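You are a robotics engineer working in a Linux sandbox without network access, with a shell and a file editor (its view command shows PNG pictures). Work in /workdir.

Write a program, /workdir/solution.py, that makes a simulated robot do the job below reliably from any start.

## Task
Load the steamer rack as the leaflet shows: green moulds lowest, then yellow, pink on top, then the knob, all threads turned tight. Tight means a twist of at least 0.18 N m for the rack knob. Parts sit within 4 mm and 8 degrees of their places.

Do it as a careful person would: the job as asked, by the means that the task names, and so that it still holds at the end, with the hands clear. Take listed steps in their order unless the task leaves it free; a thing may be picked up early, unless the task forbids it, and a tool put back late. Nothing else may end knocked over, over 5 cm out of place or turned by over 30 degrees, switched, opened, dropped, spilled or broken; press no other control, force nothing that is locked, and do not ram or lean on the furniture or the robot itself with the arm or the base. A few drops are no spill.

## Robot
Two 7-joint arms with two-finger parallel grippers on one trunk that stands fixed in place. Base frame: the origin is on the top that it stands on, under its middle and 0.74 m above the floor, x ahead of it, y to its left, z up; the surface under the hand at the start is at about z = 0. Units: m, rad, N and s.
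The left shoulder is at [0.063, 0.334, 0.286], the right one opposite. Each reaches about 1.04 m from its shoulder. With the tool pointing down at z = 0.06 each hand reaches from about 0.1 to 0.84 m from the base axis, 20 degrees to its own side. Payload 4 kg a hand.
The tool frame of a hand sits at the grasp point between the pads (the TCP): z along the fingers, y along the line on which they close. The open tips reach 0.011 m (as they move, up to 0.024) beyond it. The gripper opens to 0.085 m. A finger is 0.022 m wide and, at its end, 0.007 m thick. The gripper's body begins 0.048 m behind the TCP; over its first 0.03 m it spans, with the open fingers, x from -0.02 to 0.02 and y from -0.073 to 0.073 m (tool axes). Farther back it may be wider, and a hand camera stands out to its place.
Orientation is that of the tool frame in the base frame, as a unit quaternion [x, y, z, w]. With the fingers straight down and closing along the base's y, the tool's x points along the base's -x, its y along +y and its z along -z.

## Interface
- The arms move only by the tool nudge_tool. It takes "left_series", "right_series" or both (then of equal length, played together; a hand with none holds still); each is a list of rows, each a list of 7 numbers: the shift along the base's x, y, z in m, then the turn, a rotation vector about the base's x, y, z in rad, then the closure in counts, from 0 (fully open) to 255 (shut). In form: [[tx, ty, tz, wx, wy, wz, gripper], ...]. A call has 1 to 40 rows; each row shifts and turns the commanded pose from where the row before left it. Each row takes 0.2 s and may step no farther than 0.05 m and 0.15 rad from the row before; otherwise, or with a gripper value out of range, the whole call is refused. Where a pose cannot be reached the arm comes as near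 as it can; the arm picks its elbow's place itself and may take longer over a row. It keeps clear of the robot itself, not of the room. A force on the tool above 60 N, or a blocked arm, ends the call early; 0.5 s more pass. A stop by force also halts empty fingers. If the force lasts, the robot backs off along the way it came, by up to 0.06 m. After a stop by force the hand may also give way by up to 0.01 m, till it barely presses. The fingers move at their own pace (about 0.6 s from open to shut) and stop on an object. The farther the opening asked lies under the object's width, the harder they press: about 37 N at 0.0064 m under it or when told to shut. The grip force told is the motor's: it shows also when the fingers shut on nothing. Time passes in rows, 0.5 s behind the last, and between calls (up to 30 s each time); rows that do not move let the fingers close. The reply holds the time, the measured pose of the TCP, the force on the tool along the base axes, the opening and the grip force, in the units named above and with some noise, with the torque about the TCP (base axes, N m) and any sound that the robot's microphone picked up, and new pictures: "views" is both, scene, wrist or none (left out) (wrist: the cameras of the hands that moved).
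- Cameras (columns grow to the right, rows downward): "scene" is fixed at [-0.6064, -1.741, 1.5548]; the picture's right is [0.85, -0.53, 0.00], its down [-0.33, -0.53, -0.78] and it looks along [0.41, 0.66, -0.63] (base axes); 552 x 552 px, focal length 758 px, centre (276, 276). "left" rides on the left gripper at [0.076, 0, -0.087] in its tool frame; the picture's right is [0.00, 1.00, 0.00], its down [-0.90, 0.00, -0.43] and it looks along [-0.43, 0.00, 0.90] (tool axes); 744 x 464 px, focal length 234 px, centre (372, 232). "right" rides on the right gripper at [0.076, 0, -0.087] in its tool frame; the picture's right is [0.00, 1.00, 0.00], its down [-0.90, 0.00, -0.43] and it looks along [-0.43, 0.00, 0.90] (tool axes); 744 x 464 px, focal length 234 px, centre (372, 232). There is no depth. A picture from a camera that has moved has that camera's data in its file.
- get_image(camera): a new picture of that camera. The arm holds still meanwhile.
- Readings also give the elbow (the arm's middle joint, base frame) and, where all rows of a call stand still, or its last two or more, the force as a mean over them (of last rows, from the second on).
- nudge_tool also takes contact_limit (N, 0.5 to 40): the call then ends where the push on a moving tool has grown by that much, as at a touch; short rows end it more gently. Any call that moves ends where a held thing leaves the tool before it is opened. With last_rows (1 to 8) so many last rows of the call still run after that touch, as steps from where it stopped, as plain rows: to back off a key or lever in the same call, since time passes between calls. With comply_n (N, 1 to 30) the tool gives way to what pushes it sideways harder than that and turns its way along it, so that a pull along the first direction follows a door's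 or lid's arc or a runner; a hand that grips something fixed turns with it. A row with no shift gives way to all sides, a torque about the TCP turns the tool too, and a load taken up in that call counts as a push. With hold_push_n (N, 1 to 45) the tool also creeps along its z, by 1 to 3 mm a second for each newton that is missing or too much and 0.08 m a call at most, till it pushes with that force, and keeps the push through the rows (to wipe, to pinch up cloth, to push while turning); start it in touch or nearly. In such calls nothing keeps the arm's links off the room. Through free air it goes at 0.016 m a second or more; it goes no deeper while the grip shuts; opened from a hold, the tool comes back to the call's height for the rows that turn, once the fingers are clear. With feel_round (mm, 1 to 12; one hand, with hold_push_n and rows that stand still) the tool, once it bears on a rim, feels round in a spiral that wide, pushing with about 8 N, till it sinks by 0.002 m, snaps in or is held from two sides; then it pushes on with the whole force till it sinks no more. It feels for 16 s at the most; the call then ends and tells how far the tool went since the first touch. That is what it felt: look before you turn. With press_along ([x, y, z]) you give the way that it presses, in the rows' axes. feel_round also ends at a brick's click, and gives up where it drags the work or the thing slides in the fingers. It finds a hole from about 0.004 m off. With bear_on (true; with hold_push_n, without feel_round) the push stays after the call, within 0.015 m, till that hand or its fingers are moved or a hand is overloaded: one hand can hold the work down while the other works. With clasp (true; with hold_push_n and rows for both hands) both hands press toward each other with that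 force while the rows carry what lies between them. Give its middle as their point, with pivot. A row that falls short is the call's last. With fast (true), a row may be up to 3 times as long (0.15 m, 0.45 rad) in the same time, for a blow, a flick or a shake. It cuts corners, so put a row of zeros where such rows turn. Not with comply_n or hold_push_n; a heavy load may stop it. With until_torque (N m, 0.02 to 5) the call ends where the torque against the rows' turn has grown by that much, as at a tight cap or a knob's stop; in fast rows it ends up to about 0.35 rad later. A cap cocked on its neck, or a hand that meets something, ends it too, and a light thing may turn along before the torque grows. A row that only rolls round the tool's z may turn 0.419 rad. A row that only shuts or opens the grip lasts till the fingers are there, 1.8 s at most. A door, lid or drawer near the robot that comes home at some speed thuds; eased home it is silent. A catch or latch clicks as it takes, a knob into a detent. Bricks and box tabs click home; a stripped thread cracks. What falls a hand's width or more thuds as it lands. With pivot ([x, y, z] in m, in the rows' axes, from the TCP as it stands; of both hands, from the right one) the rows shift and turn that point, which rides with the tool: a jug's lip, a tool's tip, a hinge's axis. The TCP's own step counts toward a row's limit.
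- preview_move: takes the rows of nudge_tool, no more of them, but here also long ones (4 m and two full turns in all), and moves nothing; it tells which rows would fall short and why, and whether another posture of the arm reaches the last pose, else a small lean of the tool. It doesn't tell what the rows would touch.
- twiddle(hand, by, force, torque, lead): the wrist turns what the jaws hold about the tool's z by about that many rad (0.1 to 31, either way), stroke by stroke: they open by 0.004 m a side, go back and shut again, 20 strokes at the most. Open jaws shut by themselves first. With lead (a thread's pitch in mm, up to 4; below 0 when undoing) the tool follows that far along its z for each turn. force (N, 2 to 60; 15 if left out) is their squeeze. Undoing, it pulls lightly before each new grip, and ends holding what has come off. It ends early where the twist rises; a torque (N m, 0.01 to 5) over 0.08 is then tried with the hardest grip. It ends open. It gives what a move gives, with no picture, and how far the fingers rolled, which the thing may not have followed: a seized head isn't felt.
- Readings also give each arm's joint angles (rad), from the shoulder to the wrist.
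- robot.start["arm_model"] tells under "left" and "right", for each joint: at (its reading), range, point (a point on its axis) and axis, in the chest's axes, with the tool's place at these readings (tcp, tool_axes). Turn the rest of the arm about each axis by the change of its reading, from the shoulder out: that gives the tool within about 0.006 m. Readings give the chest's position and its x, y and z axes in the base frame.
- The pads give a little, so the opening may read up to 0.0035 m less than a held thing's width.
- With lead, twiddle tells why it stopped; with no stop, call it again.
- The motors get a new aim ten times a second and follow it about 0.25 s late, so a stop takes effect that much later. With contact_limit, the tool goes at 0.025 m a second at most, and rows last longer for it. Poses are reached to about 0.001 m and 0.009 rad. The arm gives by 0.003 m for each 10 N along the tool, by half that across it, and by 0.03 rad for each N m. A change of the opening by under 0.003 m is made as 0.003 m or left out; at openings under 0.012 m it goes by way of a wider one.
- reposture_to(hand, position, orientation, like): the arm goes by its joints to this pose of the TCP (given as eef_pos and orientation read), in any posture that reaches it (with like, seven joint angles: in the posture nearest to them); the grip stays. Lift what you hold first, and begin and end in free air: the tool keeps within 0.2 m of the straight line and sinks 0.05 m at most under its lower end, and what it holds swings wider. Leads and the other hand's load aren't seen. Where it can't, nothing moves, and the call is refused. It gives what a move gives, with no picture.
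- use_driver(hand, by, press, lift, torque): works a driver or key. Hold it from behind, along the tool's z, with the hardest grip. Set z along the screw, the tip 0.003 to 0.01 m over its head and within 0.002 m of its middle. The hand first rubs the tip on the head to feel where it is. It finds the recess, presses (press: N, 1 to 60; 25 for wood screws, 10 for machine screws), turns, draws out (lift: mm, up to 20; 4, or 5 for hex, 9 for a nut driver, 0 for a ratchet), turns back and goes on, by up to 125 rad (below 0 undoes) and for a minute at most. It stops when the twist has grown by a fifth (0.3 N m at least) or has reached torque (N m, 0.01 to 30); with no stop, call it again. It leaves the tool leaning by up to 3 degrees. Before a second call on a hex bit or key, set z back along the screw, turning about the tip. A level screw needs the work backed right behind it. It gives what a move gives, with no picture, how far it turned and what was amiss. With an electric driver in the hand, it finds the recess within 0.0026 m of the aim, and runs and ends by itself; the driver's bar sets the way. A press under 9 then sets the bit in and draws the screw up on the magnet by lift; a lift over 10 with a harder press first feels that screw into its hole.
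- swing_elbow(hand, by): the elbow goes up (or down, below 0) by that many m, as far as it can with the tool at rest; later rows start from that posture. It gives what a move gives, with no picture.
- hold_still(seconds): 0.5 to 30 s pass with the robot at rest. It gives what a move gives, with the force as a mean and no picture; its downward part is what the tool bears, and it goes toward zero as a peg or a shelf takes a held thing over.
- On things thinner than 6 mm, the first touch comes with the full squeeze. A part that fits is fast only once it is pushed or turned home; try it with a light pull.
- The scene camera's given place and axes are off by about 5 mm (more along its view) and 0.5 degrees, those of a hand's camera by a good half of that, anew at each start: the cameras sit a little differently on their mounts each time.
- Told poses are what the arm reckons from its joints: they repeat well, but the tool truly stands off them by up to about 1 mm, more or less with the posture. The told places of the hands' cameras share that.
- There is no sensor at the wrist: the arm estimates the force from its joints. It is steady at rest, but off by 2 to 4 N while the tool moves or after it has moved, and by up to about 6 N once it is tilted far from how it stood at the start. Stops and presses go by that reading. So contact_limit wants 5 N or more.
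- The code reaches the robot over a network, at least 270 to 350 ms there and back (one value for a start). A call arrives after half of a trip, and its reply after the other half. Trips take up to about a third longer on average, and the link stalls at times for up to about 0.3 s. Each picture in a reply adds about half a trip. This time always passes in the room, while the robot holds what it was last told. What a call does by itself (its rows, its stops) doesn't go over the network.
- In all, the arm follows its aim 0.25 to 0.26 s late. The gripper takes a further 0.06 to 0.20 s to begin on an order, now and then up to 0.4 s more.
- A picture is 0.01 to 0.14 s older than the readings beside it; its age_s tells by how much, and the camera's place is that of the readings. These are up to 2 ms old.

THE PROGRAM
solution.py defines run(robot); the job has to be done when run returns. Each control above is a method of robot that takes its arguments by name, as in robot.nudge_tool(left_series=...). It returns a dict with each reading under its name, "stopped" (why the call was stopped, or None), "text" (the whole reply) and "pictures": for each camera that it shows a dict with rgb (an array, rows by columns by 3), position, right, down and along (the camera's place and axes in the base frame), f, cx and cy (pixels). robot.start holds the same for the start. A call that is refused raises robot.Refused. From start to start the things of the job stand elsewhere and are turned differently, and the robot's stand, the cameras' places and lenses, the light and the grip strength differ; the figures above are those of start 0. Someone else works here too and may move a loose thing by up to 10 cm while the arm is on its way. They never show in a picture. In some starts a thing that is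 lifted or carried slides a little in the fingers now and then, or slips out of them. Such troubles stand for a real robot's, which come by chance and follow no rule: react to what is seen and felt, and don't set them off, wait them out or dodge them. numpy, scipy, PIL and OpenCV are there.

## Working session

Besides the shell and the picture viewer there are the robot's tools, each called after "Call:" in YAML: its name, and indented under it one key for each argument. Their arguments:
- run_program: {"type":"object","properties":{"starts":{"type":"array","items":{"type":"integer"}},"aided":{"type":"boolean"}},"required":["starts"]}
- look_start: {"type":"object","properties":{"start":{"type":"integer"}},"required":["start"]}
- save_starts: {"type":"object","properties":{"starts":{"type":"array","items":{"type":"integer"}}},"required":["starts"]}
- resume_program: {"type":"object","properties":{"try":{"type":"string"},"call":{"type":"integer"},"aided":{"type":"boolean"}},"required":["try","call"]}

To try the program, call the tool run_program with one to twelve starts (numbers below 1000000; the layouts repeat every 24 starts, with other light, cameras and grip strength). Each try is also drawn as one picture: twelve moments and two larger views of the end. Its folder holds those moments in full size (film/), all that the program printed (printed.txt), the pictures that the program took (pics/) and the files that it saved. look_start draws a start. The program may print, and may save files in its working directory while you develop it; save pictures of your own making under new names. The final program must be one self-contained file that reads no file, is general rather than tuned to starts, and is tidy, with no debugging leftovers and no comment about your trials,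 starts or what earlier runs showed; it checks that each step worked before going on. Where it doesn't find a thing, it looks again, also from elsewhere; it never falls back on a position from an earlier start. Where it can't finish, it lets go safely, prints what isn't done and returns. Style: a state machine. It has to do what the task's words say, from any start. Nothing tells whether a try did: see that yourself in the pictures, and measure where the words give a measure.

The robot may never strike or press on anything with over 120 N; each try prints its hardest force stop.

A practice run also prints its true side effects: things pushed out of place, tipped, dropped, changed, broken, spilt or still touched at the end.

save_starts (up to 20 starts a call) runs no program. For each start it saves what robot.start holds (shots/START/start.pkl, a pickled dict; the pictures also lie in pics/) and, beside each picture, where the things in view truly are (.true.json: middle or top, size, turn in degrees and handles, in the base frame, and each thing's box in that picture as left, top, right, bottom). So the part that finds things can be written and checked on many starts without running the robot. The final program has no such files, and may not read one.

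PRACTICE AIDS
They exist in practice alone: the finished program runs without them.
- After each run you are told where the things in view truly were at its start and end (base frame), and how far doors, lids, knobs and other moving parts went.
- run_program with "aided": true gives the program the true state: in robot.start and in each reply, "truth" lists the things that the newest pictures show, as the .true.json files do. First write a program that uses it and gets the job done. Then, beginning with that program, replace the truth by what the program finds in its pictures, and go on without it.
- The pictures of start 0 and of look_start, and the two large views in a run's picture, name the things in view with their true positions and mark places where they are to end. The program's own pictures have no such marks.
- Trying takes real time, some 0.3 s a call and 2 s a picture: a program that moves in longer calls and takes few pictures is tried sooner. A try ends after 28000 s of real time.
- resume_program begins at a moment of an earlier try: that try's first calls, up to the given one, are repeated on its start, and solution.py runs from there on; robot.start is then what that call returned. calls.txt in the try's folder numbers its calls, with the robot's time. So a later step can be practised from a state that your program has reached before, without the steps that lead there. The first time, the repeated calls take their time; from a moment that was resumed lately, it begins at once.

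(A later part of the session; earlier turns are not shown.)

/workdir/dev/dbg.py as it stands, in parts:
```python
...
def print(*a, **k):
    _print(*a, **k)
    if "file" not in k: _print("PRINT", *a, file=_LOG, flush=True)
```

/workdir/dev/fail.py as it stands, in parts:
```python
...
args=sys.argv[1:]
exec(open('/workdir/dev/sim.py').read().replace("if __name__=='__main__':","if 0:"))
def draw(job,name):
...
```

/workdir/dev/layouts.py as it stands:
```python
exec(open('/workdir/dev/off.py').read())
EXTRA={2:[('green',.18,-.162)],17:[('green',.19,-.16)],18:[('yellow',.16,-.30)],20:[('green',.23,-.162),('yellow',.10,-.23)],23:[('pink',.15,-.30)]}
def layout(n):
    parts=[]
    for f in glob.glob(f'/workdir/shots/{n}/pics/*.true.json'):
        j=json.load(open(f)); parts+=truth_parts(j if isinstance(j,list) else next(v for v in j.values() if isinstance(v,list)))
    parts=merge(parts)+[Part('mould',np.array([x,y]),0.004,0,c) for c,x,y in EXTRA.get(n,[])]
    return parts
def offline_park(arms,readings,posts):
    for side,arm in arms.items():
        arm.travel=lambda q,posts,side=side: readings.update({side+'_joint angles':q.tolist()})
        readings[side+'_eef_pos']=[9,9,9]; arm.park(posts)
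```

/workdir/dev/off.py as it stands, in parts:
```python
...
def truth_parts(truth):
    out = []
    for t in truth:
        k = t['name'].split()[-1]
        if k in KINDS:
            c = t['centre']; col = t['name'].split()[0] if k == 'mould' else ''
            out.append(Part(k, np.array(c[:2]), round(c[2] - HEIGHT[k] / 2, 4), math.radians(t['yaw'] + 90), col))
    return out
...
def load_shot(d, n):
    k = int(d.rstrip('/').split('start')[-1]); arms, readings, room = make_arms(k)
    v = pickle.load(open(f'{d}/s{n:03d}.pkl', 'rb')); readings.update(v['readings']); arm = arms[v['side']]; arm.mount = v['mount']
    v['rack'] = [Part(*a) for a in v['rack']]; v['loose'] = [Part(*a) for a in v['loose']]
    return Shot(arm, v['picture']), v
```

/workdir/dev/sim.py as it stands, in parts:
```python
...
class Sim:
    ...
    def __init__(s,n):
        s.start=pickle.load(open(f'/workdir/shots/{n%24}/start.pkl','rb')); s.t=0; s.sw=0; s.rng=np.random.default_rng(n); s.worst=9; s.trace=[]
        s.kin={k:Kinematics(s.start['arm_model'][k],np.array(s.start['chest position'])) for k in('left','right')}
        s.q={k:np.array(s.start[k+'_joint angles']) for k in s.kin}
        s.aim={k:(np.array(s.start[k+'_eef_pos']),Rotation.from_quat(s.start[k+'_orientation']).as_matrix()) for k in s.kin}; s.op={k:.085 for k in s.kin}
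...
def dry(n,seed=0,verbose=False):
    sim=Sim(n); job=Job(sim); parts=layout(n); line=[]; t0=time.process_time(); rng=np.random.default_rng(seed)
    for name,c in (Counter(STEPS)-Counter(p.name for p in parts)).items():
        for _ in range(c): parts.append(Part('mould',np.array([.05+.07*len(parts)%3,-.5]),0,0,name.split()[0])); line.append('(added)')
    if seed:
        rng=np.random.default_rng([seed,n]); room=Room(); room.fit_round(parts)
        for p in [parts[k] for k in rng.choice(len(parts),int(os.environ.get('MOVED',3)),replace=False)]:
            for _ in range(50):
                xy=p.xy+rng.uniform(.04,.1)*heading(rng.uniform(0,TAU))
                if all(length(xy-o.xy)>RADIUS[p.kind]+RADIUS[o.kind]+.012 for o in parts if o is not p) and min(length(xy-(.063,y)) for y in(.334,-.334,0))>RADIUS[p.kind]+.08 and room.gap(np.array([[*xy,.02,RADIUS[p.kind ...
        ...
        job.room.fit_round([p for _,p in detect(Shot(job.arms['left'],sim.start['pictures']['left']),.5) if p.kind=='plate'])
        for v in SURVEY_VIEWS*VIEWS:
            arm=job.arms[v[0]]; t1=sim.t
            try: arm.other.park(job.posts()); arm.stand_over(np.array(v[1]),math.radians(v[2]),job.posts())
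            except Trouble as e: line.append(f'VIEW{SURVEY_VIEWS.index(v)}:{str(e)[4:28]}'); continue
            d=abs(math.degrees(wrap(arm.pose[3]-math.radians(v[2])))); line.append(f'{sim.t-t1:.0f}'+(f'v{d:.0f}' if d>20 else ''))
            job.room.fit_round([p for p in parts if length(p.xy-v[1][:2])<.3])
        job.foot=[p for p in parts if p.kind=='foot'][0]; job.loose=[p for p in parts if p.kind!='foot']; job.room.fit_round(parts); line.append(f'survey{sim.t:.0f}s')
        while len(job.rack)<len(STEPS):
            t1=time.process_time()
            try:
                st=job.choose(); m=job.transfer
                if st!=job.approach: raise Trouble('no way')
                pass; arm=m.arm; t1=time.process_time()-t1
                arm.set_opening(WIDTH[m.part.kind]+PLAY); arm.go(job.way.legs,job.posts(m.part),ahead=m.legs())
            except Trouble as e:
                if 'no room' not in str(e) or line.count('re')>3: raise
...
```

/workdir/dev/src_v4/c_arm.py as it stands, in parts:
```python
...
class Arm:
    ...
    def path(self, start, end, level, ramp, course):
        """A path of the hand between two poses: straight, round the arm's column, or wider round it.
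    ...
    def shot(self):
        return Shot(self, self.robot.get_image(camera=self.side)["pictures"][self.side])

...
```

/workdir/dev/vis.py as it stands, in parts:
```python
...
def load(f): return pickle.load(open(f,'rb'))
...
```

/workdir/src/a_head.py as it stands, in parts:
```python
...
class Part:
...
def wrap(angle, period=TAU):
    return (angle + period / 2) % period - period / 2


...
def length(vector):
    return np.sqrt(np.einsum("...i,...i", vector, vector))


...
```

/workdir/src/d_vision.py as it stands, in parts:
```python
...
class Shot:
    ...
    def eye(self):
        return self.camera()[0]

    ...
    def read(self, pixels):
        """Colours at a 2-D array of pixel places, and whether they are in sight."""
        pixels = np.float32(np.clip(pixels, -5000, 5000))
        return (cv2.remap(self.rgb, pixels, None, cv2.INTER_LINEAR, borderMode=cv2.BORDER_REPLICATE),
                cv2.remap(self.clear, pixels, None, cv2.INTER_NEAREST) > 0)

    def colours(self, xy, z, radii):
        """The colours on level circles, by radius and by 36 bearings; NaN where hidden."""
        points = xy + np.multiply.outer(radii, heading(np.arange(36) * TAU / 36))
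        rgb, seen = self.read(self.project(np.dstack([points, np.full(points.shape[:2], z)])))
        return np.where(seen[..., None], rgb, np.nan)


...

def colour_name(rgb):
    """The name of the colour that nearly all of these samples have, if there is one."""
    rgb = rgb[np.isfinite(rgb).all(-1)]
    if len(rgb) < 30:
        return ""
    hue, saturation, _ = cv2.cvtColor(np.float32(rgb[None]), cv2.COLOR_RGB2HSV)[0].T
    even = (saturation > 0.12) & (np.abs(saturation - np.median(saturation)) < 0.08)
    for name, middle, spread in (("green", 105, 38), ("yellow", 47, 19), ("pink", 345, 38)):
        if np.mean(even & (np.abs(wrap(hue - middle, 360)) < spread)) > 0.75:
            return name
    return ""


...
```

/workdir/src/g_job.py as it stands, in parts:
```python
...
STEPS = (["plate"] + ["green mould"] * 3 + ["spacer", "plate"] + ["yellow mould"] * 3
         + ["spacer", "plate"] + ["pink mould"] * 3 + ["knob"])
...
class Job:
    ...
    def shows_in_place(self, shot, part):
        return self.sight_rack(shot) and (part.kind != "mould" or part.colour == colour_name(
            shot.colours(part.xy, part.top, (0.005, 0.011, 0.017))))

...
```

View /workdir/pics/z.png

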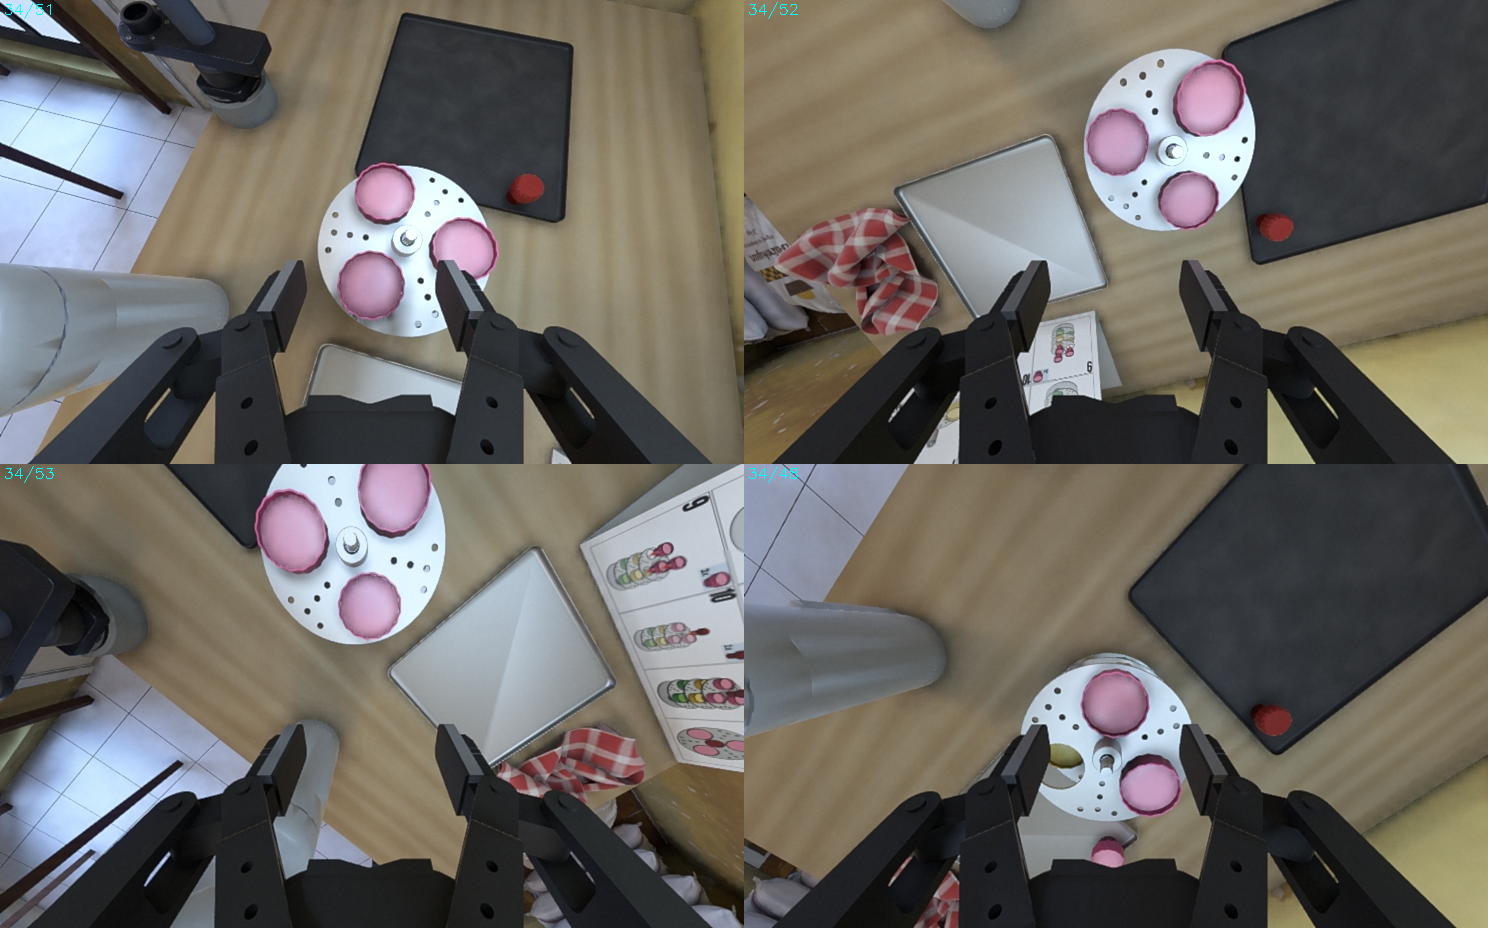

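```bash
cd /workdir; cat > dev/t_hue.py <<'E'
exec(open('/workdir/dev/off.py').read())
res={}
for d in sys.argv[1:]:
    for f in sorted(glob.glob(d+'/s*.pkl')):
        n=int(f[-7:-4]); shot,v=load_shot(d,n)
        if v['state']=='check' and v['move']['goal'][0]=='mould': ps=[Part(*v['move']['goal'])]
        elif v['state']=='survey': ps=[p for p in truth_parts(v['truth'] or []) if p.kind in('mould','knob') and length(p.xy-shot.eye[:2])<.25]
        else: continue
        for p in ps:
            rgb=shot.colours(p.xy,p.top,(0.005,0.011,0.017) if p.kind=='mould' else (.004,.009,.014)); name=colour_name(rgb); rgb=rgb[np.isfinite(rgb).all(-1)]
            if len(rgb)<100: continue
            h,s,val=cv2.cvtColor(np.float32(rgb[None]),cv2.COLOR_RGB2HSV)[0].T; h=wrap(h-(0 if p.colour in('pink','') else 180),360)+(0 if p.colour in('pink','') else 180)
            res.setdefault((p.name,v['state']),[]).append((np.median(h),np.median(s),np.mean(np.abs(s-np.median(s))<.08),name==(p.colour or 'pink'),d[-2:],n))
for k,r in sorted(res.items()):
    a=np.array([x[:4] for x in r],float); print(k,len(a),'hue',np.percentile(a[:,0],[0,3,50,97,100]).round(),'sat',np.percentile(a[:,1],[0,3,50,97,100]).round(2),'even',np.percentile(a[:,2],[0,3,10,50]).round(2),'ok',a[:,3].mean().round(3))
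    if k[1]=='check': print('   bad',[(x[4],x[5],round(float(x[0])),round(float(x[1]),2),round(float(x[2]),2)) for x in r if not x[3]])
E
export OMP_NUM_THREADS=1; python3 dev/t_hue.py runs/024_* runs/019_*
```

```text
('green mould', 'check') 45 hue [ 82.  82.  90. 112. 115.] sat [0.32 0.34 0.44 0.54 0.55] even [0.74 0.81 0.83 0.89] ok 0.978
   bad [('44', 17, 90, 0.46, 0.74)]
('green mould', 'survey') 100 hue [ 79.  79.  90. 102. 114.] sat [0.29 0.34 0.48 0.56 0.6 ] even [0.69 0.76 0.81 0.92] ok 0.97
('knob', 'survey') 55 hue [-7. -5.  1.  3.  4.] sat [0.39 0.41 0.6  0.7  0.71] even [0.74 0.8  0.87 0.95] ok 0.982
('pink mould', 'check') 47 hue [-60. -50. -15.  -0.   4.] sat [0.18 0.2  0.31 0.4  0.44] even [0.83 0.91 0.98 1.  ] ok 0.936
   bad [('34', 51, -48, 0.2, 1.0), ('34', 52, -52, 0.2, 1.0), ('34', 53, -60, 0.18, 1.0)]
('pink mould', 'survey') 92 hue [-45. -32. -17.  -3.   2.] sat [0.14 0.24 0.31 0.38 0.4 ] even [0.89 0.92 0.94 1.  ] ok 1.0
('yellow mould', 'check') 45 hue [39. 40. 45. 55. 55.] sat [0.32 0.34 0.47 0.58 0.61] even [0.76 0.8  0.82 0.95] ok 1.0
   bad []
('yellow mould', 'survey') 103 hue [37. 40. 45. 56. 61.] sat [0.25 0.32 0.48 0.61 0.63] even [0.69 0.8  0.87 0.96] ok 0.981
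```

Call:
save_starts:
  starts: [30]

```text
shots/30: start.pkl, pics/000_scene.true.json, pics/000_right.true.json, pics/000_left.true.json
```

```bash
cd /workdir; python3 - <<'E'
import pickle
for n in (6,30):
    s=pickle.load(open(f'shots/{n}/start.pkl','rb'))
    print(n,{k:s[k] for k in s if 'joint ang' in k or 'eef' in k or 'elbow' in k})
E
```

```text
6 {'left_eef_pos': [0.4419, 0.1271, 0.2808], 'left_joint angles': [-1.895, -0.935, -1.34, 1.532, -0.93, 1.778, -2.71], 'left_elbow': [0.16, 0.002, 0.5299], 'right_eef_pos': [0.4379, -0.322, 0.2709], 'right_joint angles': [-0.887, 0.74, -1.616, 1.719, 0.742, 1.491, 2.325], 'right_elbow': [0.2259, -0.5539, 0.6009]}
30 {'left_eef_pos': [0.4395, 0.1369, 0.3147], 'left_joint angles': [2.766, -0.857, 1.384, 1.525, 0.853, 1.74, 1.857], 'left_elbow': [0.356, 0.4349, 0.5659], 'right_eef_pos': [0.4245, -0.3395, 0.2613], 'right_joint angles': [-2.243, -0.815, -1.344, 1.782, -0.789, 1.587, -2.161], 'right_elbow': [0.2449, -0.081, 0.57]}
```

Call:
save_starts:
  starts: [100,101,102,103,104,105,106,107,108,109,110,111,112,113,114,115,116,117,118,119]

```text
shots/100: start.pkl, pics/000_scene.true.json, pics/000_right.true.json, pics/000_left.true.json
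shots/101: start.pkl, pics/000_scene.true.json, pics/000_right.true.json, pics/000_left.true.json
shots/102: start.pkl, pics/000_scene.true.json, pics/000_right.true.json, pics/000_left.true.json
shots/103: start.pkl, pics/000_scene.true.json, pics/000_right.true.json, pics/000_left.true.json
shots/104: start.pkl, pics/000_scene.true.json, pics/000_right.true.json, pics/000_left.true.json
shots/105: start.pkl, pics/000_scene.true.json, pics/000_right.true.json, pics/000_left.true.json
shots/106: start.pkl, pics/000_scene.true.json, pics/000_right.true.json, pics/000_left.true.json
shots/107: start.pkl, pics/000_scene.true.json, pics/000_right.true.json, pics/000_left.true.json
shots/108: start.pkl, pics/000_scene.true.json, pics/000_right.true.json, pics/000_left.true.json
shots/109: start.pkl, pics/000_scene.true.json, pics/000_right.true.json, pics/000_left.true.json
shots/110: start.pkl, pics/000_scene.true.json, pics/000_right.true.json, pics/000_left.true.json
shots/111: start.pkl, pics/000_scene.true.json, pics/000_right.true.json, pics/000_left.true.json
shots/112: start.pkl, pics/000_scene.true.json, pics/000_right.true.json, pics/000_left.true.json
shots/113: start.pkl, pics/000_scene.true.json, pics/000_right.true.json, pics/000_left.true.json
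shots/114: start.pkl, pics/000_scene.true.json, pics/000_right.true.json, pics/000_left.true.json
shots/115: start.pkl, pics/000_scene.true.json, pics/000_right.true.json, pics/000_left.true.json
shots/116: start.pkl, pics/000_scene.true.json, pics/000_right.true.json, pics/000_left.true.json
shots/117: start.pkl, pics/000_scene.true.json, pics/000_right.true.json, pics/000_left.true.json
shots/118: start.pkl, pics/000_scene.true.json, pics/000_right.true.json, pics/000_left.true.json
shots/119: start.pkl, pics/000_scene.true.json, pics/000_right.true.json, pics/000_left.true.json
```

Call:
save_starts:
  starts: [120,121,122,123,124,125,126,127,128,129,130,131,132,133,134,135,136,137,138,139]

```text
shots/120: start.pkl, pics/000_scene.true.json, pics/000_right.true.json, pics/000_left.true.json
shots/121: start.pkl, pics/000_scene.true.json, pics/000_right.true.json, pics/000_left.true.json
shots/122: start.pkl, pics/000_scene.true.json, pics/000_right.true.json, pics/000_left.true.json
shots/123: start.pkl, pics/000_scene.true.json, pics/000_right.true.json, pics/000_left.true.json
shots/124: start.pkl, pics/000_scene.true.json, pics/000_right.true.json, pics/000_left.true.json
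shots/125: start.pkl, pics/000_scene.true.json, pics/000_right.true.json, pics/000_left.true.json
shots/126: start.pkl, pics/000_scene.true.json, pics/000_right.true.json, pics/000_left.true.json
shots/127: start.pkl, pics/000_scene.true.json, pics/000_right.true.json, pics/000_left.true.json
shots/128: start.pkl, pics/000_scene.true.json, pics/000_right.true.json, pics/000_left.true.json
shots/129: start.pkl, pics/000_scene.true.json, pics/000_right.true.json, pics/000_left.true.json
shots/130: start.pkl, pics/000_scene.true.json, pics/000_right.true.json, pics/000_left.true.json
shots/131: start.pkl, pics/000_scene.true.json, pics/000_right.true.json, pics/000_left.true.json
shots/132: start.pkl, pics/000_scene.true.json, pics/000_right.true.json, pics/000_left.true.json
shots/133: start.pkl, pics/000_scene.true.json, pics/000_right.true.json, pics/000_left.true.json
shots/134: start.pkl, pics/000_scene.true.json, pics/000_right.true.json, pics/000_left.true.json
shots/135: start.pkl, pics/000_scene.true.json, pics/000_right.true.json, pics/000_left.true.json
shots/136: start.pkl, pics/000_scene.true.json, pics/000_right.true.json, pics/000_left.true.json
shots/137: start.pkl, pics/000_scene.true.json, pics/000_right.true.json, pics/000_left.true.json
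shots/138: start.pkl, pics/000_scene.true.json, pics/000_right.true.json, pics/000_left.true.json
shots/139: start.pkl, pics/000_scene.true.json, pics/000_right.true.json, pics/000_left.true.json
```

Call:
save_starts:
  starts: [140,141,142,143,144,145,146,147,148,149,150,151,152,153,154,155,156,157,158,159]

```text
shots/140: start.pkl, pics/000_scene.true.json, pics/000_right.true.json, pics/000_left.true.json
shots/141: start.pkl, pics/000_scene.true.json, pics/000_right.true.json, pics/000_left.true.json
shots/142: start.pkl, pics/000_scene.true.json, pics/000_right.true.json, pics/000_left.true.json
shots/143: start.pkl, pics/000_scene.true.json, pics/000_right.true.json, pics/000_left.true.json
shots/144: start.pkl, pics/000_scene.true.json, pics/000_right.true.json, pics/000_left.true.json
shots/145: start.pkl, pics/000_scene.true.json, pics/000_right.true.json, pics/000_left.true.json
shots/146: start.pkl, pics/000_scene.true.json, pics/000_right.true.json, pics/000_left.true.json
shots/147: start.pkl, pics/000_scene.true.json, pics/000_right.true.json, pics/000_left.true.json
shots/148: start.pkl, pics/000_scene.true.json, pics/000_right.true.json, pics/000_left.true.json
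shots/149: start.pkl, pics/000_scene.true.json, pics/000_right.true.json, pics/000_left.true.json
shots/150: start.pkl, pics/000_scene.true.json, pics/000_right.true.json, pics/000_left.true.json
shots/151: start.pkl, pics/000_scene.true.json, pics/000_right.true.json, pics/000_left.true.json
shots/152: start.pkl, pics/000_scene.true.json, pics/000_right.true.json, pics/000_left.true.json
shots/153: start.pkl, pics/000_scene.true.json, pics/000_right.true.json, pics/000_left.true.json
shots/154: start.pkl, pics/000_scene.true.json, pics/000_right.true.json, pics/000_left.true.json
shots/155: start.pkl, pics/000_scene.true.json, pics/000_right.true.json, pics/000_left.true.json
shots/156: start.pkl, pics/000_scene.true.json, pics/000_right.true.json, pics/000_left.true.json
shots/157: start.pkl, pics/000_scene.true.json, pics/000_right.true.json, pics/000_left.true.json
shots/158: start.pkl, pics/000_scene.true.json, pics/000_right.true.json, pics/000_left.true.json
shots/159: start.pkl, pics/000_scene.true.json, pics/000_right.true.json, pics/000_left.true.json
```

```bash
cd /workdir; python3 - <<'E'
import pickle,numpy as np
np.set_printoptions(precision=2,suppress=True,linewidth=200,floatmode='fixed',sign=' ')
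for n in [30]+list(range(100,160)):
    s=pickle.load(open(f'shots/{n}/start.pkl','rb'))
    print(n,n%24,'L',np.array(s['left_eef_pos']),np.array(s['left_joint angles']),'R',np.array(s['right_eef_pos']),np.array(s['right_joint angles']))
print(np.array(s['arm_model']['left']['range']))
s=open('dev/sim.py').read()
s=s.replace("s.start=pickle.load(open(f'/workdir/shots/{n%24}/start.pkl','rb'))","s.start=pickle.load(open(f'/workdir/shots/{n if os.path.exists(f\"/workdir/shots/{n}\") else n%24}/start.pkl','rb'))")
s=s.replace("parts=layout(n);","parts=layout(n%24);")
s=s.replace("        while len(job.rack)<len(STEPS):","        while len(job.rack)<int(os.environ.get('UPTO',15)):")
open('dev/sim.py','w').write(s)
E
```

```text
30 6 L [ 0.44  0.14  0.31] [ 2.77 -0.86  1.38  1.52  0.85  1.74  1.86] R [ 0.42 -0.34  0.26] [-2.24 -0.81 -1.34  1.78 -0.79  1.59 -2.16]
100 4 L [ 0.37 -0.05  0.22] [ 0.85  0.50 -0.05  1.47  0.03  1.17  2.24] R [ 0.41 -0.48  0.29] [ 0.56  0.37  1.32  1.74 -0.37  1.32 -2.30]
101 5 L [ 0.45  0.09  0.28] [ 0.24  0.43 -0.48  1.44  0.20  1.32  2.41] R [ 0.52 -0.36  0.28] [ 0.56  0.52  1.03  1.46 -0.45  1.41 -2.66]
102 6 L [ 0.54  0.08  0.28] [ 0.07  0.71 -0.87  1.14  0.52  1.51  2.31] R [ 0.43 -0.34  0.27] [-2.24 -0.81 -1.34  1.77 -0.79  1.60 -2.17]
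103 7 L [ 0.43  0.16  0.28] [-0.04  0.34 -0.64  1.62  0.21  1.25  2.50] R [ 0.46 -0.30  0.26] [-0.77  0.74 -1.52  1.69  0.74  1.45  2.30]
104 8 L [ 0.53  0.14  0.22] [-0.04  0.65 -0.77  1.40  0.46  1.27  2.38] R [ 0.32 -0.21  0.35] [ 1.61 -0.18  0.99  1.81  0.15  1.43  2.49]
105 9 L [ 0.37 -0.04  0.25] [ 0.68  0.49 -0.29  1.44  0.14  1.24  2.15] R [ 0.16 -0.66  0.34] [-1.61  0.10 -0.38  1.67  0.04  1.38 -1.92]
106 10 L [ 0.45 -0.08  0.27] [ 0.89  0.66  0.16  1.03 -0.10  1.45  2.40] R [ 0.16 -0.66  0.33] [-1.68  0.11 -0.46  1.69  0.05  1.36 -1.93]
107 11 L [ 0.54 -0.02  0.28] [ 0.57  0.75 -0.15  0.84  0.10  1.56  2.46] R [ 0.43 -0.49  0.25] [ 0.13  0.31  0.70  1.76 -0.22  1.16 -2.50]
108 12 L [ 0.45  0.11  0.22] [ 0.12  0.46 -0.57  1.62  0.27  1.13  2.38] R [ 0.50 -0.22  0.28] [-0.40  0.57 -1.07  1.48  0.51  1.39  2.44]
109 13 L [ 0.44  0.12  0.26] [ 0.02  0.43 -0.71  1.56  0.29  1.26  2.37] R [ 0.46 -0.29  0.29] [-0.73  0.68 -1.48  1.60  0.68  1.49  2.35]
110 14 L [ 0.44  0.13  0.30] [ 0.34  0.31 -0.19  1.51  0.06  1.32  2.61] R [ 0.47 -0.28  0.30] [-0.70  0.64 -1.44  1.55  0.64  1.50  2.39]
111 15 L [ 0.54 -0.01  0.31] [ 0.50  0.73 -0.28  0.81  0.18  1.61  2.44] R [ 0.36 -0.55  0.29] [-0.29  0.18  0.42  1.74 -0.07  1.25 -2.42]
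112 16 L [ 0.54 -0.02  0.28] [ 0.55  0.75 -0.21  0.84  0.14  1.56  2.44] R [ 0.16 -0.66  0.34] [-1.68  0.10 -0.45  1.65  0.04  1.40 -1.92]
113 17 L [ 0.37  0.05  0.28] [ 1.28  0.33  0.76  1.62 -0.24  1.29  2.67] R [ 0.45 -0.30  0.29] [-0.79  0.68 -1.53  1.62  0.68  1.50  2.36]
114 18 L [ 0.51  0.20  0.25] [-0.30  0.61 -1.00  1.49  0.52  1.32  2.40] R [ 0.49 -0.23  0.31] [ 2.56 -0.82  1.50  1.46  0.83  1.70  2.18]
115 19 L [ 0.45  0.10  0.29] [ 0.23  0.40 -0.45  1.47  0.17  1.31  2.45] R [ 0.47 -0.28  0.34] [-0.65  0.85 -1.78  1.45  0.86  1.81  2.17]
116 20 L [ 0.34  0.53  0.29] [-0.66  0.11 -0.04  1.81  0.00  1.22 -2.52] R [ 0.41 -0.20  0.27] [-0.28  0.29 -0.81  1.73  0.22  1.22  2.56]
117 21 L [ 0.45 -0.09  0.29] [ 0.90  0.67  0.18  0.98 -0.11  1.51  2.39] R [ 0.16 -0.66  0.33] [-1.46  0.09 -0.21  1.69  0.02  1.36 -1.90]
118 22 L [ 0.43  0.15  0.27] [-0.06  0.36 -0.68  1.63  0.24  1.24  2.47] R [ 0.31 -0.21  0.35] [ 1.57 -0.19  0.95  1.83  0.16  1.43  2.49]
119 23 L [ 0.53  0.14  0.22] [-0.05  0.65 -0.77  1.41  0.46  1.27  2.39] R [ 0.47 -0.27  0.29] [-0.68  0.66 -1.43  1.56  0.65  1.49  2.37]
120 0 L [ 0.45 -0.08  0.26] [ 0.95  0.67  0.30  1.07 -0.18  1.42  2.46] R [ 0.16 -0.66  0.34] [-1.68  0.10 -0.46  1.67  0.05  1.38 -1.93]
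121 1 L [ 0.37 -0.05  0.22] [ 0.89  0.50  0.00  1.46 -0.00  1.18  2.26] R [ 0.20 -0.78  0.30] [-1.31  0.39 -0.07  1.38  0.03  1.37 -1.90]
122 2 L [ 0.37  0.04  0.22] [ 0.58  0.38 -0.22  1.69  0.09  1.09  2.31] R [ 0.44 -0.31  0.26] [-0.85  0.74 -1.58  1.71  0.75  1.47  2.31]
123 3 L [ 0.54 -0.05  0.29] [ 0.69  0.79  0.07  0.71 -0.04  1.64  2.49] R [ 0.42 -0.49  0.30] [ 0.18  0.26  0.76  1.66 -0.18  1.31 -2.53]
124 4 L [ 0.38 -0.01  0.26] [ 0.77  0.40 -0.07  1.50  0.03  1.24  2.30] R [ 0.16 -0.66  0.33] [-1.60  0.10 -0.37  1.69  0.04  1.36 -1.92]
125 5 L [ 0.54  0.10  0.31] [ 0.02  0.70 -0.95  1.10  0.56  1.59  2.31] R [ 0.45 -0.31  0.25] [-0.83  0.76 -1.56  1.73  0.76  1.45  2.29]
126 6 L [ 0.45  0.09  0.22] [ 0.61  0.43  0.09  1.59 -0.04  1.13  2.63] R [ 0.44 -0.32  0.26] [-0.85  0.76 -1.58  1.73  0.76  1.46  2.30]
127 7 L [ 0.43  0.15  0.31] [ 0.14  0.29 -0.41  1.54  0.12  1.33  2.58] R [ 0.42 -0.19  0.29] [-0.26  0.30 -0.83  1.66  0.23  1.28  2.52]
128 8 L [ 0.43  0.16  0.29] [-0.10  0.35 -0.74  1.58  0.25  1.30  2.46] R [ 0.49 -0.24  0.28] [-0.46  0.54 -1.07  1.51  0.47  1.38  2.49]
129 9 L [ 0.38 -0.01  0.26] [ 0.59  0.42 -0.32  1.49  0.14  1.25  2.21] R [ 0.48 -0.58  0.25] [-0.23  0.49  0.50  1.44 -0.24  1.27 -2.40]
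130 10 L [ 0.37 -0.05  0.22] [ 0.85  0.51 -0.05  1.46  0.03  1.18  2.24] R [ 0.41 -0.60  0.25] [-0.47  0.37  0.28  1.61 -0.11  1.18 -2.37]
131 11 L [ 0.38 -0.01  0.22] [ 0.81  0.45 -0.03  1.56  0.01  1.14  2.31] R [ 0.46 -0.59  0.25] [-0.46  0.46  0.19  1.47 -0.09  1.23 -2.48]
132 12 L [ 0.52  0.15  0.22] [-0.05  0.61 -0.71  1.44  0.41  1.24  2.44] R [ 0.48 -0.26  0.26] [-0.60  0.62 -1.27  1.61  0.61  1.36  2.40]
133 13 L [ 0.44  0.14  0.30] [ 0.32  0.29 -0.19  1.53  0.06  1.33  2.63] R [ 0.47 -0.28  0.31] [-0.71  0.63 -1.44  1.55  0.63  1.51  2.40]
134 14 L [ 0.45  0.11  0.25] [ 0.12  0.43 -0.58  1.58  0.25  1.20  2.40] R [ 0.46 -0.29  0.33] [-2.21 -0.80 -1.32  1.50 -0.80  1.80 -2.38]
135 15 L [ 0.54 -0.06  0.29] [ 0.60  0.83 -0.27  0.67  0.20  1.65  2.37] R [ 0.16 -0.66  0.31] [-1.63  0.12 -0.41  1.74  0.05  1.29 -1.93]
136 16 L [ 0.38 -0.02  0.26] [ 0.63  0.45 -0.32  1.44  0.14  1.27  2.18] R [ 0.42 -0.59  0.25] [-0.36  0.38  0.37  1.59 -0.14  1.20 -2.39]
137 17 L [ 0.53  0.10  0.22] [-0.03  0.75 -0.94  1.32  0.60  1.36  2.25] R [ 0.47 -0.28  0.29] [ 2.35 -0.75  1.51  1.64  0.75  1.55  2.28]
138 18 L [ 0.45  0.11  0.22] [ 0.19  0.46 -0.49  1.61  0.23  1.13  2.41] R [ 0.45 -0.30  0.34] [-0.73  0.87 -1.84  1.51  0.86  1.82  2.17]
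139 19 L [ 0.51  0.18  0.22] [-0.21  0.62 -0.87  1.51  0.48  1.24  2.41] R [ 0.45 -0.31  0.26] [-0.84  0.75 -1.57  1.73  0.76  1.46  2.30]
140 20 L [ 0.52  0.16  0.22] [ 0.30  0.49 -0.07  1.48  0.04  1.17  2.77] R [ 0.48 -0.26  0.22] [-0.55  0.60 -1.12  1.69  0.57  1.22  2.44]
141 21 L [ 0.38 -0.01  0.26] [ 0.86  0.41  0.06  1.49 -0.02  1.25  2.34] R [ 0.38 -0.39  0.32] [ 1.85 -0.76  1.17  1.79  0.69  1.67  2.42]
142 22 L [ 0.45  0.11  0.30] [ 0.87  0.36  0.51  1.47 -0.18  1.36  2.79] R [ 0.48 -0.25  0.25] [-0.49  0.59 -1.11  1.61  0.54  1.29  2.44]
143 23 L [ 0.44  0.12  0.29] [ 0.04  0.40 -0.67  1.52  0.26  1.31  2.41] R [ 0.49 -0.24  0.25] [-0.49  0.59 -1.11  1.59  0.55  1.30  2.43]
144 0 L [ 0.38 -0.01  0.24] [ 0.86  0.42  0.05  1.52 -0.02  1.19  2.34] R [ 0.37 -0.40  0.33] [ 1.75 -0.70  1.18  1.80  0.64  1.64  2.51]
145 1 L [ 0.45 -0.08  0.34] [ 0.88  0.65  0.18  0.84 -0.11  1.66  2.39] R [ 0.20 -0.78  0.31] [-1.17  0.39  0.14  1.38 -0.06  1.38 -1.83]
146 2 L [ 0.53  0.12  0.22] [-0.04  0.71 -0.87  1.35  0.54  1.32  2.30] R [ 0.38 -0.26  0.32] [ 2.26 -0.79  1.16  1.81  0.71  1.68  1.99]
147 3 L [ 0.38 -0.01  0.24] [ 0.78  0.43 -0.06  1.52  0.03  1.20  2.29] R [ 0.16 -0.66  0.33] [-1.71  0.11 -0.50  1.67  0.05  1.37 -1.93]
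148 4 L [ 0.37 -0.04  0.25] [ 0.66  0.49 -0.33  1.41  0.16  1.26  2.13] R [ 0.40 -0.48  0.31] [ 0.56  0.79  1.92  1.68 -0.75  1.74 -1.80]
149 5 L [ 0.45  0.09  0.22] [ 0.21  0.48 -0.50  1.59  0.25  1.14  2.38] R [ 0.47 -0.27  0.25] [-0.48  0.47 -0.94  1.64  0.40  1.24  2.60]
150 6 L [ 0.53  0.10  0.22] [ 0.04  0.72 -0.81  1.30  0.52  1.33  2.30] R [ 0.38 -0.26  0.22] [-0.77  0.46 -1.35  1.96  0.50  1.13  2.36]
151 7 L [ 0.52  0.15  0.22] [-0.05  0.61 -0.70  1.44  0.40  1.24  2.45] R [ 0.48 -0.26  0.34] [-0.61  0.84 -1.75  1.42  0.86  1.80  2.17]
152 8 L [ 0.44  0.12  0.30] [ 0.10  0.38 -0.57  1.49  0.21  1.33  2.45] R [ 0.49 -0.23  0.29] [-0.45  0.56 -1.11  1.49  0.50  1.40  2.46]
153 9 L [ 0.54 -0.08  0.31] [ 0.63  0.87 -0.28  0.53  0.21  1.75  2.37] R [ 0.16 -0.66  0.32] [-1.70  0.11 -0.48  1.70  0.05  1.34 -1.94]
154 10 L [ 0.37 -0.07  0.32] [ 0.40  0.70 -1.11  1.15  0.62  1.63  1.78] R [ 0.16 -0.66  0.34] [-1.44  0.09 -0.18  1.67  0.02  1.39 -1.89]
155 11 L [ 0.37 -0.04  0.22] [ 0.83  0.49 -0.05  1.49  0.03  1.16  2.25] R [ 0.16 -0.66  0.32] [-1.46  0.10 -0.21  1.71  0.02  1.33 -1.90]
156 12 L [ 0.45  0.11  0.22] [ 0.13  0.46 -0.56  1.62  0.26  1.13  2.38] R [ 0.47 -0.27  0.29] [-0.68  0.67 -1.43  1.57  0.66  1.48  2.36]
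157 13 L [ 0.45  0.10  0.28] [ 0.20  0.41 -0.50  1.47  0.20  1.31  2.42] R [ 0.47 -0.28  0.30] [-0.67  0.56 -1.31  1.56  0.55  1.44  2.47]
158 14 L [ 0.45  0.09  0.24] [ 0.28  0.45 -0.40  1.53  0.18  1.20  2.42] R [ 0.32 -0.20  0.35] [ 1.74 -0.21  1.07  1.80  0.18  1.45  2.44]
159 15 L [ 0.38 -0.00  0.22] [ 0.76  0.44 -0.08  1.58  0.04  1.13  2.30] R [ 0.40 -0.48  0.28] [ 0.27  0.23  0.86  1.76 -0.19  1.23 -2.50]
[[-3.05  3.05]
 [-2.20  2.20]
 [-3.05  3.05]
 [ 0.03  2.53]
 [-3.05  3.05]
 [-2.04  2.04]
 [-3.05  3.05]]
```

```bash
cd /workdir; python3 - <<'E'
s=open('src/d_vision.py').read()
s=s.replace('''(("green", 105, 38), ("yellow", 47, 19), ("pink", 345, 38))''','''(("green", 110, 40), ("yellow", 47, 22), ("pink", 330, 54))''')
s=s.replace('''def colour_name(rgb):
    """The name of the colour that nearly all of these samples have, if there is one."""''','''def colour_name(rgb, share=0.7):
    """The name of the colour that this share of the samples has, if there is one."""''')
s=s.replace("< spread)) > 0.75:","< spread)) > share:").replace("(saturation > 0.12)","(saturation > 0.1)")
open('src/d_vision.py','w').write(s)
s=open('src/g_job.py').read()
s=s.replace("shot.colours(part.xy, part.top, (0.005, 0.011, 0.017))))","shot.colours(part.xy, part.top, (0.005, 0.011, 0.017)), share=0.5))")
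open('src/g_job.py','w').write(s)
E
VIEWS=1 UPTO=2 TMO=500 dev/par.sh /tmp/a.txt 30 102 114 134 137 141 144 146 148 104 118 158 154 116 | cut -c1-250
```

```text
30 cpu201 t7 sw1 VIEW0:left arm finds no way to VIEW1:left arm finds no way to VIEW2:left arm finds no way to VIEW3:left arm finds no way to VIEW4:left arm finds no way to VIEW5:left arm finds no way to survey7s FAIL plate the left arm finds no way t
102 cpu56 t181 sw10 70v30 12 5 20 15 5 survey125s pL2.4 mR0.4
104 cpu7 t97 sw6 6v30 3 5 7 5 5 survey31s pL1.3 mR0.5
114 cpu7 t96 sw5 14v30 5 5 8 5 5 survey42s pL0.9 mR0.5
116 cpu8 t119 sw9 11v30 5 5 21 11 10 survey62s pL1.9 mR0.5
118 cpu8 t106 sw6 8v30 3 7 9 5 5 survey36s pL0.7 mR0.5
134 cpu9 t108 sw3 12v30 12 5 8 5 5 survey46s pL0.7 mR0.4
137 cpu16 t158 sw17 44v30 6 5 7 15 5 survey81s pL1.1 mR0.9
141 cpu13 t132 sw8 15 5 5 21 13 10v30 survey69s pL0.9 mR2.4
144 cpu15 t153 sw14 13v30 5 5 23 13 10v30 survey70s pL1.7 mR1.2
146 cpu20 t157 sw14 35v30 6 5 28v30 14 5 survey91s pL0.9 mR0.8
148 cpu15 t154 sw11 29 5 5 24 13 9v30 survey84s pL1.1 mR2.7
154 cpu10 t140 sw6 44 5 5 5 13 11 survey83s pL0.7 mR0.4
158 cpu7 t101 sw4 9v30 3 5 11 5 5 survey37s pL0.7 mR0.5
```

```bash
cd /workdir; grep -B9 -A1 "^!! " runs/024_start38/log.txt | grep -v "truth near" | cut -c1-220; echo; grep -B7 -A1 "^!! " runs/024_start44/log.txt | grep -v "truth near" | cut -c1-220
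```

```text
  fit plate n1 -> [ 0.4018 -0.005 ] base 0.0800 yaw -4.9 d [-0.1 -0.1  0. ] match [0.89]
  fit plate n1 -> [ 0.4018 -0.0051] base 0.0800 yaw -3.6 d [ 0.1 -0.2  0. ] match [0.8]
  disc plate (array([-0. , -0.3]), 0.1)
== choose (rack 9)
  #175 t391.6 r 35 {} pos [ 0.1293 -0.61    0.2171] F [0.5, -0.2, -0.4] M [0.13, 0.19, 0.13] open 0.0684 grip 0.1 q [-2.47  0.54 -1.6   2.08  0.59  1.16 -1.94] stop None 
  plan left spacer [0.4753 0.5403] -> [ 0.4015 -0.0049] az -120->-195 tilt 38 cost 1.04 legs 4 cpu 2.0
== approach (rack 9)
  #176 t394.9 l 1 {} pos [0.2815 0.5001 0.2166] F [-0.4, 0.2, 0.6] M [0.04, -0.24, 0.07] open 0.0369 grip 0.1 q [-1.34  0.09 -0.73  2.11  0.08  0.96  1.57] stop None 
  #177 t397.3 l 7 {} pos [0.3807 0.4192 0.169 ] F [-1.1, 0.6, 0.2] M [-0.23, -0.22, -0.11] open 0.0369 grip 0.0 q [-0.52  0.4  -0.54  1.95  0.42  1.06  0.52] stop None 
!!  approach Trouble('the left arm has no room to go on')
PRINT approach: the left arm has no room to go on
--
  fit spacer n1 -> [ 0.4011 -0.0029] base 0.1869 yaw -75.0 d [-1.1  1.9  0. ] match [0.29]
  fit plate n1 -> [ 0.402  -0.0058] base 0.0800 yaw 10.9 d [ 0.2 -0.7  0. ] match [0.74]
  fit plate n1 -> [ 0.402  -0.0058] base 0.0800 yaw -3.6 d [-0.1  0.   0. ] match [0.82]
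  disc plate (array([ 0.1, -0.7]), -0.0)
  rod [ 0.4023 -0.0054] [ 0.8 -0.5]
  #192 t428.8 l 1 {} pos [ 0.3923 -0.0059  0.2272] F [-0.7, 0.7, -0.1] M [0.03, 0.09, -0.03] open 0.0221 grip 31.4 q [ 0.64  0.42 -0.7   1.97  1.16  1.01 -2.02] stop None 
== seat (rack 9)
  #193 t430.4 l 1 {'contact_limit': 8} pos [ 0.3923 -0.0063  0.2091] F [-0.6, 0.7, 2.3] M [-0.01, 0.27, 0.25] open 0.0221 grip 31.8 q [ 0.66  0.45 -0.68  2.    1.2   1.   -2.08] stop None 
  #194 t432.1 l 4 {'contact_limit': 8} pos [ 0.3934 -0.0057  0.2   ] F [-0.2, -0.5, 1.1] M [0.21, 0.03, 0.23] open 0.0221 grip 31.5 q [ 0.68  0.47 -0.66  2.01  1.23  0.99 -2.12] stop stopped in row 2 (left hand): the for
!!  seat Trouble("the spacer did not go down to its place: stopped in row 2 (left hand): the force on the tool changed by as much as was asked; the commanded pose now lies on the row's line, as far along as the tool got"
PRINT seat: the spacer did not go down to its place: stopped in row 2 (left hand): the force on the tool changed by as much as was asked; the commanded pose now lies on the row's line, as far along as the tool got

  fit green mould n1 -> [ 0.211  -0.1534] base 0.0023 yaw 0.0 d [-0.3 -0.  -1.7] match [0.78]
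  fit green mould n4 -> [ 0.2112 -0.1534] base 0.0038 yaw 0.0 d [0.2 0.1 1.5] match [0.81]
  fit green mould n1 -> [ 0.2112 -0.1534] base 0.0038 yaw 0.0 d [-0.1 -0.   0. ] match [0.78]
== grasp (rack 1)
  #45 t128.3 r 4 {} pos [ 0.2153 -0.1522  0.0747] F [-1.0, -0.4, 2.4] M [0.27, -0.17, 0.1] open 0.068 grip 0.0 q [-0.14  1.42 -1.7   2.2   1.03  1.5   1.34] stop None 
  #46 t130.3 r 2 {'contact_limit': 8} pos [ 0.216  -0.152   0.0572] F [-1.2, -0.1, 2.0] M [-0.04, -0.13, 0.05] open 0.0684 grip 0.4 q [-0.13  1.45 -1.66  2.21  1.08  1.49  1.34] stop stopped in row 2 (right hand): the fo
!!  grasp Trouble('the fingers met something on their way down to the green mould')
PRINT grasp: the fingers met something on their way down to the green mould
--
  disc plate (array([ 0.4, -0.2]), 0.7)
== choose (rack 6)
  #137 t318.9 l 29 {} pos [0.2796 0.5001 0.2168] F [0.4, -0.1, 0.1] M [0.07, -0.08, 0.08] open 0.0399 grip 0.1 q [ 0.29  0.05  1.01  2.15 -0.05  0.97 -1.96] stop None 
  plan right yellow mould [ 0.0961 -0.225 ] -> [0.3074 0.0063] az 45->15 tilt 40 cost 1.06 legs 6 cpu 1.2
== approach (rack 6)
  #138 t320.9 r 1 {} pos [ 0.1295 -0.6103  0.2173] F [1.6, -1.3, 0.3] M [0.34, 0.2, -0.04] open 0.0684 grip 0.0 q [-2.34  0.93 -1.9   2.08  0.87  1.5  -0.35] stop None 
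  #139 t324.0 r other {'by': 0.1409995621013157} pos [ 0.1296 -0.6102  0.2173] F [1.1, -1.5, -0.1] M [0.31, 0.03, -0.03] open 0.0684 grip 0.1 q [-2.34  0.92 -1.89  2.08  0.86  1.49 -0.34] stop None 
!!  approach Trouble('the right elbow did not swing: it fell short')
PRINT approach: the right elbow did not swing: it fell short
```

```bash
cd /workdir; grep -B3 -A9 "^!! " runs/024_start26/log.txt | grep -v "truth near\|NOTICED\|PRINT" | cut -c1-200 | head -70; grep -H "TRUTH NEW" runs/024*/log.txt | cut -c10-120
```

```text
== carry (rack 0)
  #41 t134.4 l 3 {} pos [0.2065 0.1977 0.0454] F [-0.1, 2.9, -4.0] M [0.07, -0.13, -0.33] open 0.024 grip 33.6 q [ 1.69  0.8   0.58  2.26  0.    0.71 -2.46] stop None 
  #42 t135.9 l 3 {} pos [0.2074 0.1976 0.1021] F [-0.3, 2.4, -3.0] M [0.24, -0.22, -0.18] open 0.0117 grip 0.1 q [ 1.75  0.64  0.66  2.25  0.07  0.88 -2.46] stop stopped in row 3 (left hand): the held
!!  carry Trouble('the left hand did not arrive: stopped in row 3 (left hand): the held thing left the tool; the commanded pose is now the measured one')
== recover (rack 0)
  #43 t137.4 l 1 {} pos [0.2074 0.1975 0.1021] F [-0.2, 2.4, -3.0] M [0.25, -0.2, -0.17] open 0.0396 grip 0.0 q [ 1.75  0.64  0.66  2.25  0.07  0.88 -2.46] stop None 
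== search (rack 0)
  #44 shot s008 left
  fit plate n1 -> [0.2101 0.2026] base 0.0040 yaw -2.0 d [-0.2 -0.   0. ] match [0.7]
== choose (rack 0)
--
== seat (rack 5)
  #156 t373.5 l 1 {'contact_limit': 8} pos [ 0.2345 -0.0193  0.2052] F [0.7, 2.3, -1.4] M [-0.12, 0.01, -0.16] open 0.0229 grip 33.7 q [ 1.72  0.61  0.38  1.61  0.32  1.37 -2.31] stop None 
  #157 t377.9 l 5 {'contact_limit': 8} pos [ 0.2346 -0.0182  0.1255] F [-0.9, 2.4, -2.5] M [0.12, -0.37, -0.33] open 0.0112 grip 0.0 q [ 1.7   0.74  0.36  1.69  0.3   1.18 -2.38] stop stopped in row 5
!!  seat Trouble('the plate is not in the fingers')
== recover (rack 5)
== release (rack 5)
  #158 t379.2 l 1 {} pos [ 0.2347 -0.0182  0.1254] F [-0.9, 2.5, -3.1] M [0.11, -0.37, -0.33] open 0.0392 grip 0.3 q [ 1.7   0.74  0.36  1.69  0.3   1.18 -2.38] stop None 
  #159 t381.2 l 6 {} pos [ 0.2348 -0.018   0.2274] F [0.2, 0.7, -3.5] M [0.16, -0.11, -0.18] open 0.0392 grip 0.1 q [ 1.72  0.58  0.38  1.59  0.33  1.42 -2.29] stop None 
== check (rack 6)
  #160 shot s027 left
  fit plate n1 -> [ 0.2396 -0.0138] base 0.0800 yaw -43.5 d [0.  0.3 0. ] match [0.89]
--
== carry (rack 8)
  #205 t478.6 r 3 {} pos [ 0.3384 -0.2414  0.0594] F [0.4, 0.0, -0.9] M [-0.08, -0.04, -0.05] open 0.0517 grip 18.4 q [-0.7   1.13 -1.45  2.26  1.18  1.08  0.65] stop None 
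  #206 t480.0 r 3 {} pos [ 0.3385 -0.2398  0.1163] F [0.1, -1.1, 0.2] M [0.05, -0.16, -0.1] open 0.048 grip 0.2 q [-0.75  1.05 -1.61  2.21  1.01  1.17  0.73] stop stopped in row 3 (right hand): the he
!!  carry Trouble('the right hand did not arrive: stopped in row 3 (right hand): the held thing left the tool; the commanded pose is now the measured one')
== recover (rack 8)
  #207 t481.2 r 1 {} pos [ 0.3387 -0.2399  0.1163] F [0.3, -1.0, 0.2] M [0.06, -0.15, -0.1] open 0.068 grip 0.0 q [-0.75  1.05 -1.61  2.21  1.01  1.17  0.73] stop None 
== search (rack 8)
  #208 shot s035 right
    TRUTH NEW PLACE yellow cake mould [0.347, -0.238, 0.021] -97.0 0
  fit yellow mould n1 -> [ 0.3463 -0.2351] base 0.0040 yaw 0.0 d [0.4 0.2 0. ] match [0.43]
  #209 t485.0 r 9 {} pos [ 0.3569 -0.222   0.1767] F [-1.9, -0.7, 0.9] M [-0.07, -0.35, 0.12] open 0.068 grip 0.1 q [-0.81  0.76 -1.61  2.15  0.81  1.04  0.16] stop None 
--
  #239 shot s040 left
  fit spacer n1 -> [0.3565 0.5003] base -0.0105 yaw 0.0 d [ -0.9   1.1 -12.5] match [0.2]
!!  approach Trouble('the spacer is not where it was')
== recover (rack 9)
  #240 t556.7 l 1 {} pos [0.3638 0.4965 0.093 ] F [-1.1, 1.5, 0.2] M [-0.23, -0.18, 0.16] open 0.0392 grip 0.0 q [ 0.45  1.29  1.43  1.68 -0.64  1.52 -1.78] stop None 
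  #241 t557.8 l 1 {'contact_limit': 15} pos [0.3636 0.4966 0.0998] F [0.2, 1.9, -1.4] M [-0.27, 0.09, 0.16] open 0.0392 grip 0.1 q [ 0.45  1.28  1.44  1.68 -0.63  1.52 -1.77] stop None 
== search (rack 9)
  #242 shot s041 left
  fit spacer n1 -> [0.3551 0.5063] base 0.0020 yaw 0.0 d [0.  0.4 0. ] match [0.77]
--
  #342 t766.2 l 5 {} pos [0.3734 0.1346 0.077 ] F [-1.8, 0.0, 0.3] M [0.19, -0.38, 0.07] open 0.0532 grip 0.1 q [ 1.25  0.71  1.04  2.1  -0.86  0.84 -2.3 ] stop None 
  #343 t768.1 l 2 {'contact_limit': 8} pos [0.3735 0.1341 0.0518] F [-0.6, 0.6, -0.7] M [0.0, -0.09, 0.14] open 0.0532 grip 0.0 q [ 1.21  0.76  0.98  2.12 -0.94  0.79 -2.25] stop None 
  #344 t769.5 l 1 {} pos [0.3735 0.134  0.052 ] F [-0.6, 0.7, -0.8] M [0.0, -0.08, 0.13] open 0.0253 grip 0.0 q [ 1.22  0.76  0.98  2.12 -0.94  0.79 -2.25] stop None 
!!  grasp Trouble('the knob is not in the fingers')
== recover (rack 14)
  #345 t770.9 l 1 {} pos [0.3735 0.134  0.0519] F [-0.6, 0.7, -0.8] M [-0.01, -0.08, 0.14] open 0.0532 grip 0.0 q [ 1.22  0.76  0.98  2.12 -0.94  0.79 -2.25] stop None 
  #346 t773.7 l 3 {'contact_limit': 15} pos [0.3731 0.1336 0.1005] F [-0.7, 2.6, -2.5] M [-0.32, -0.09, 0.07] open 0.0532 grip 0.1 q [ 1.29  0.67  1.09  2.08 -0.79  0.89 -2.36] stop None 
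== search (rack 14)
  #347 shot s058 left
    TRUTH NEW PLACE rack knob [0.371, 0.222, 0.024] 129.0 0
  #348 t776.9 l 7 {} pos [0.4035 0.1648 0.2168] F [-2.2, 0.5, -1.3] M [-0.01, -0.33, 0.08] open 0.0532 grip 0.1 q [ 1.28  0.47  1.18  1.85 -0.44  1.17 -2.2 ] stop None 
start26/log.txt:    TRUTH NEW PLACE yellow cake mould [0.347, -0.238, 0.021] -97.0 0
start26/log.txt:    TRUTH NEW PLACE rack knob [0.371, 0.222, 0.024] 129.0 0
start28/log.txt:    TRUTH NEW PLACE yellow cake mould [0.078, -0.554, 0.017] -6.0 0
start44/log.txt:    TRUTH NEW PLACE green cake mould [0.226, -0.18, 0.021] 154.0 0
```

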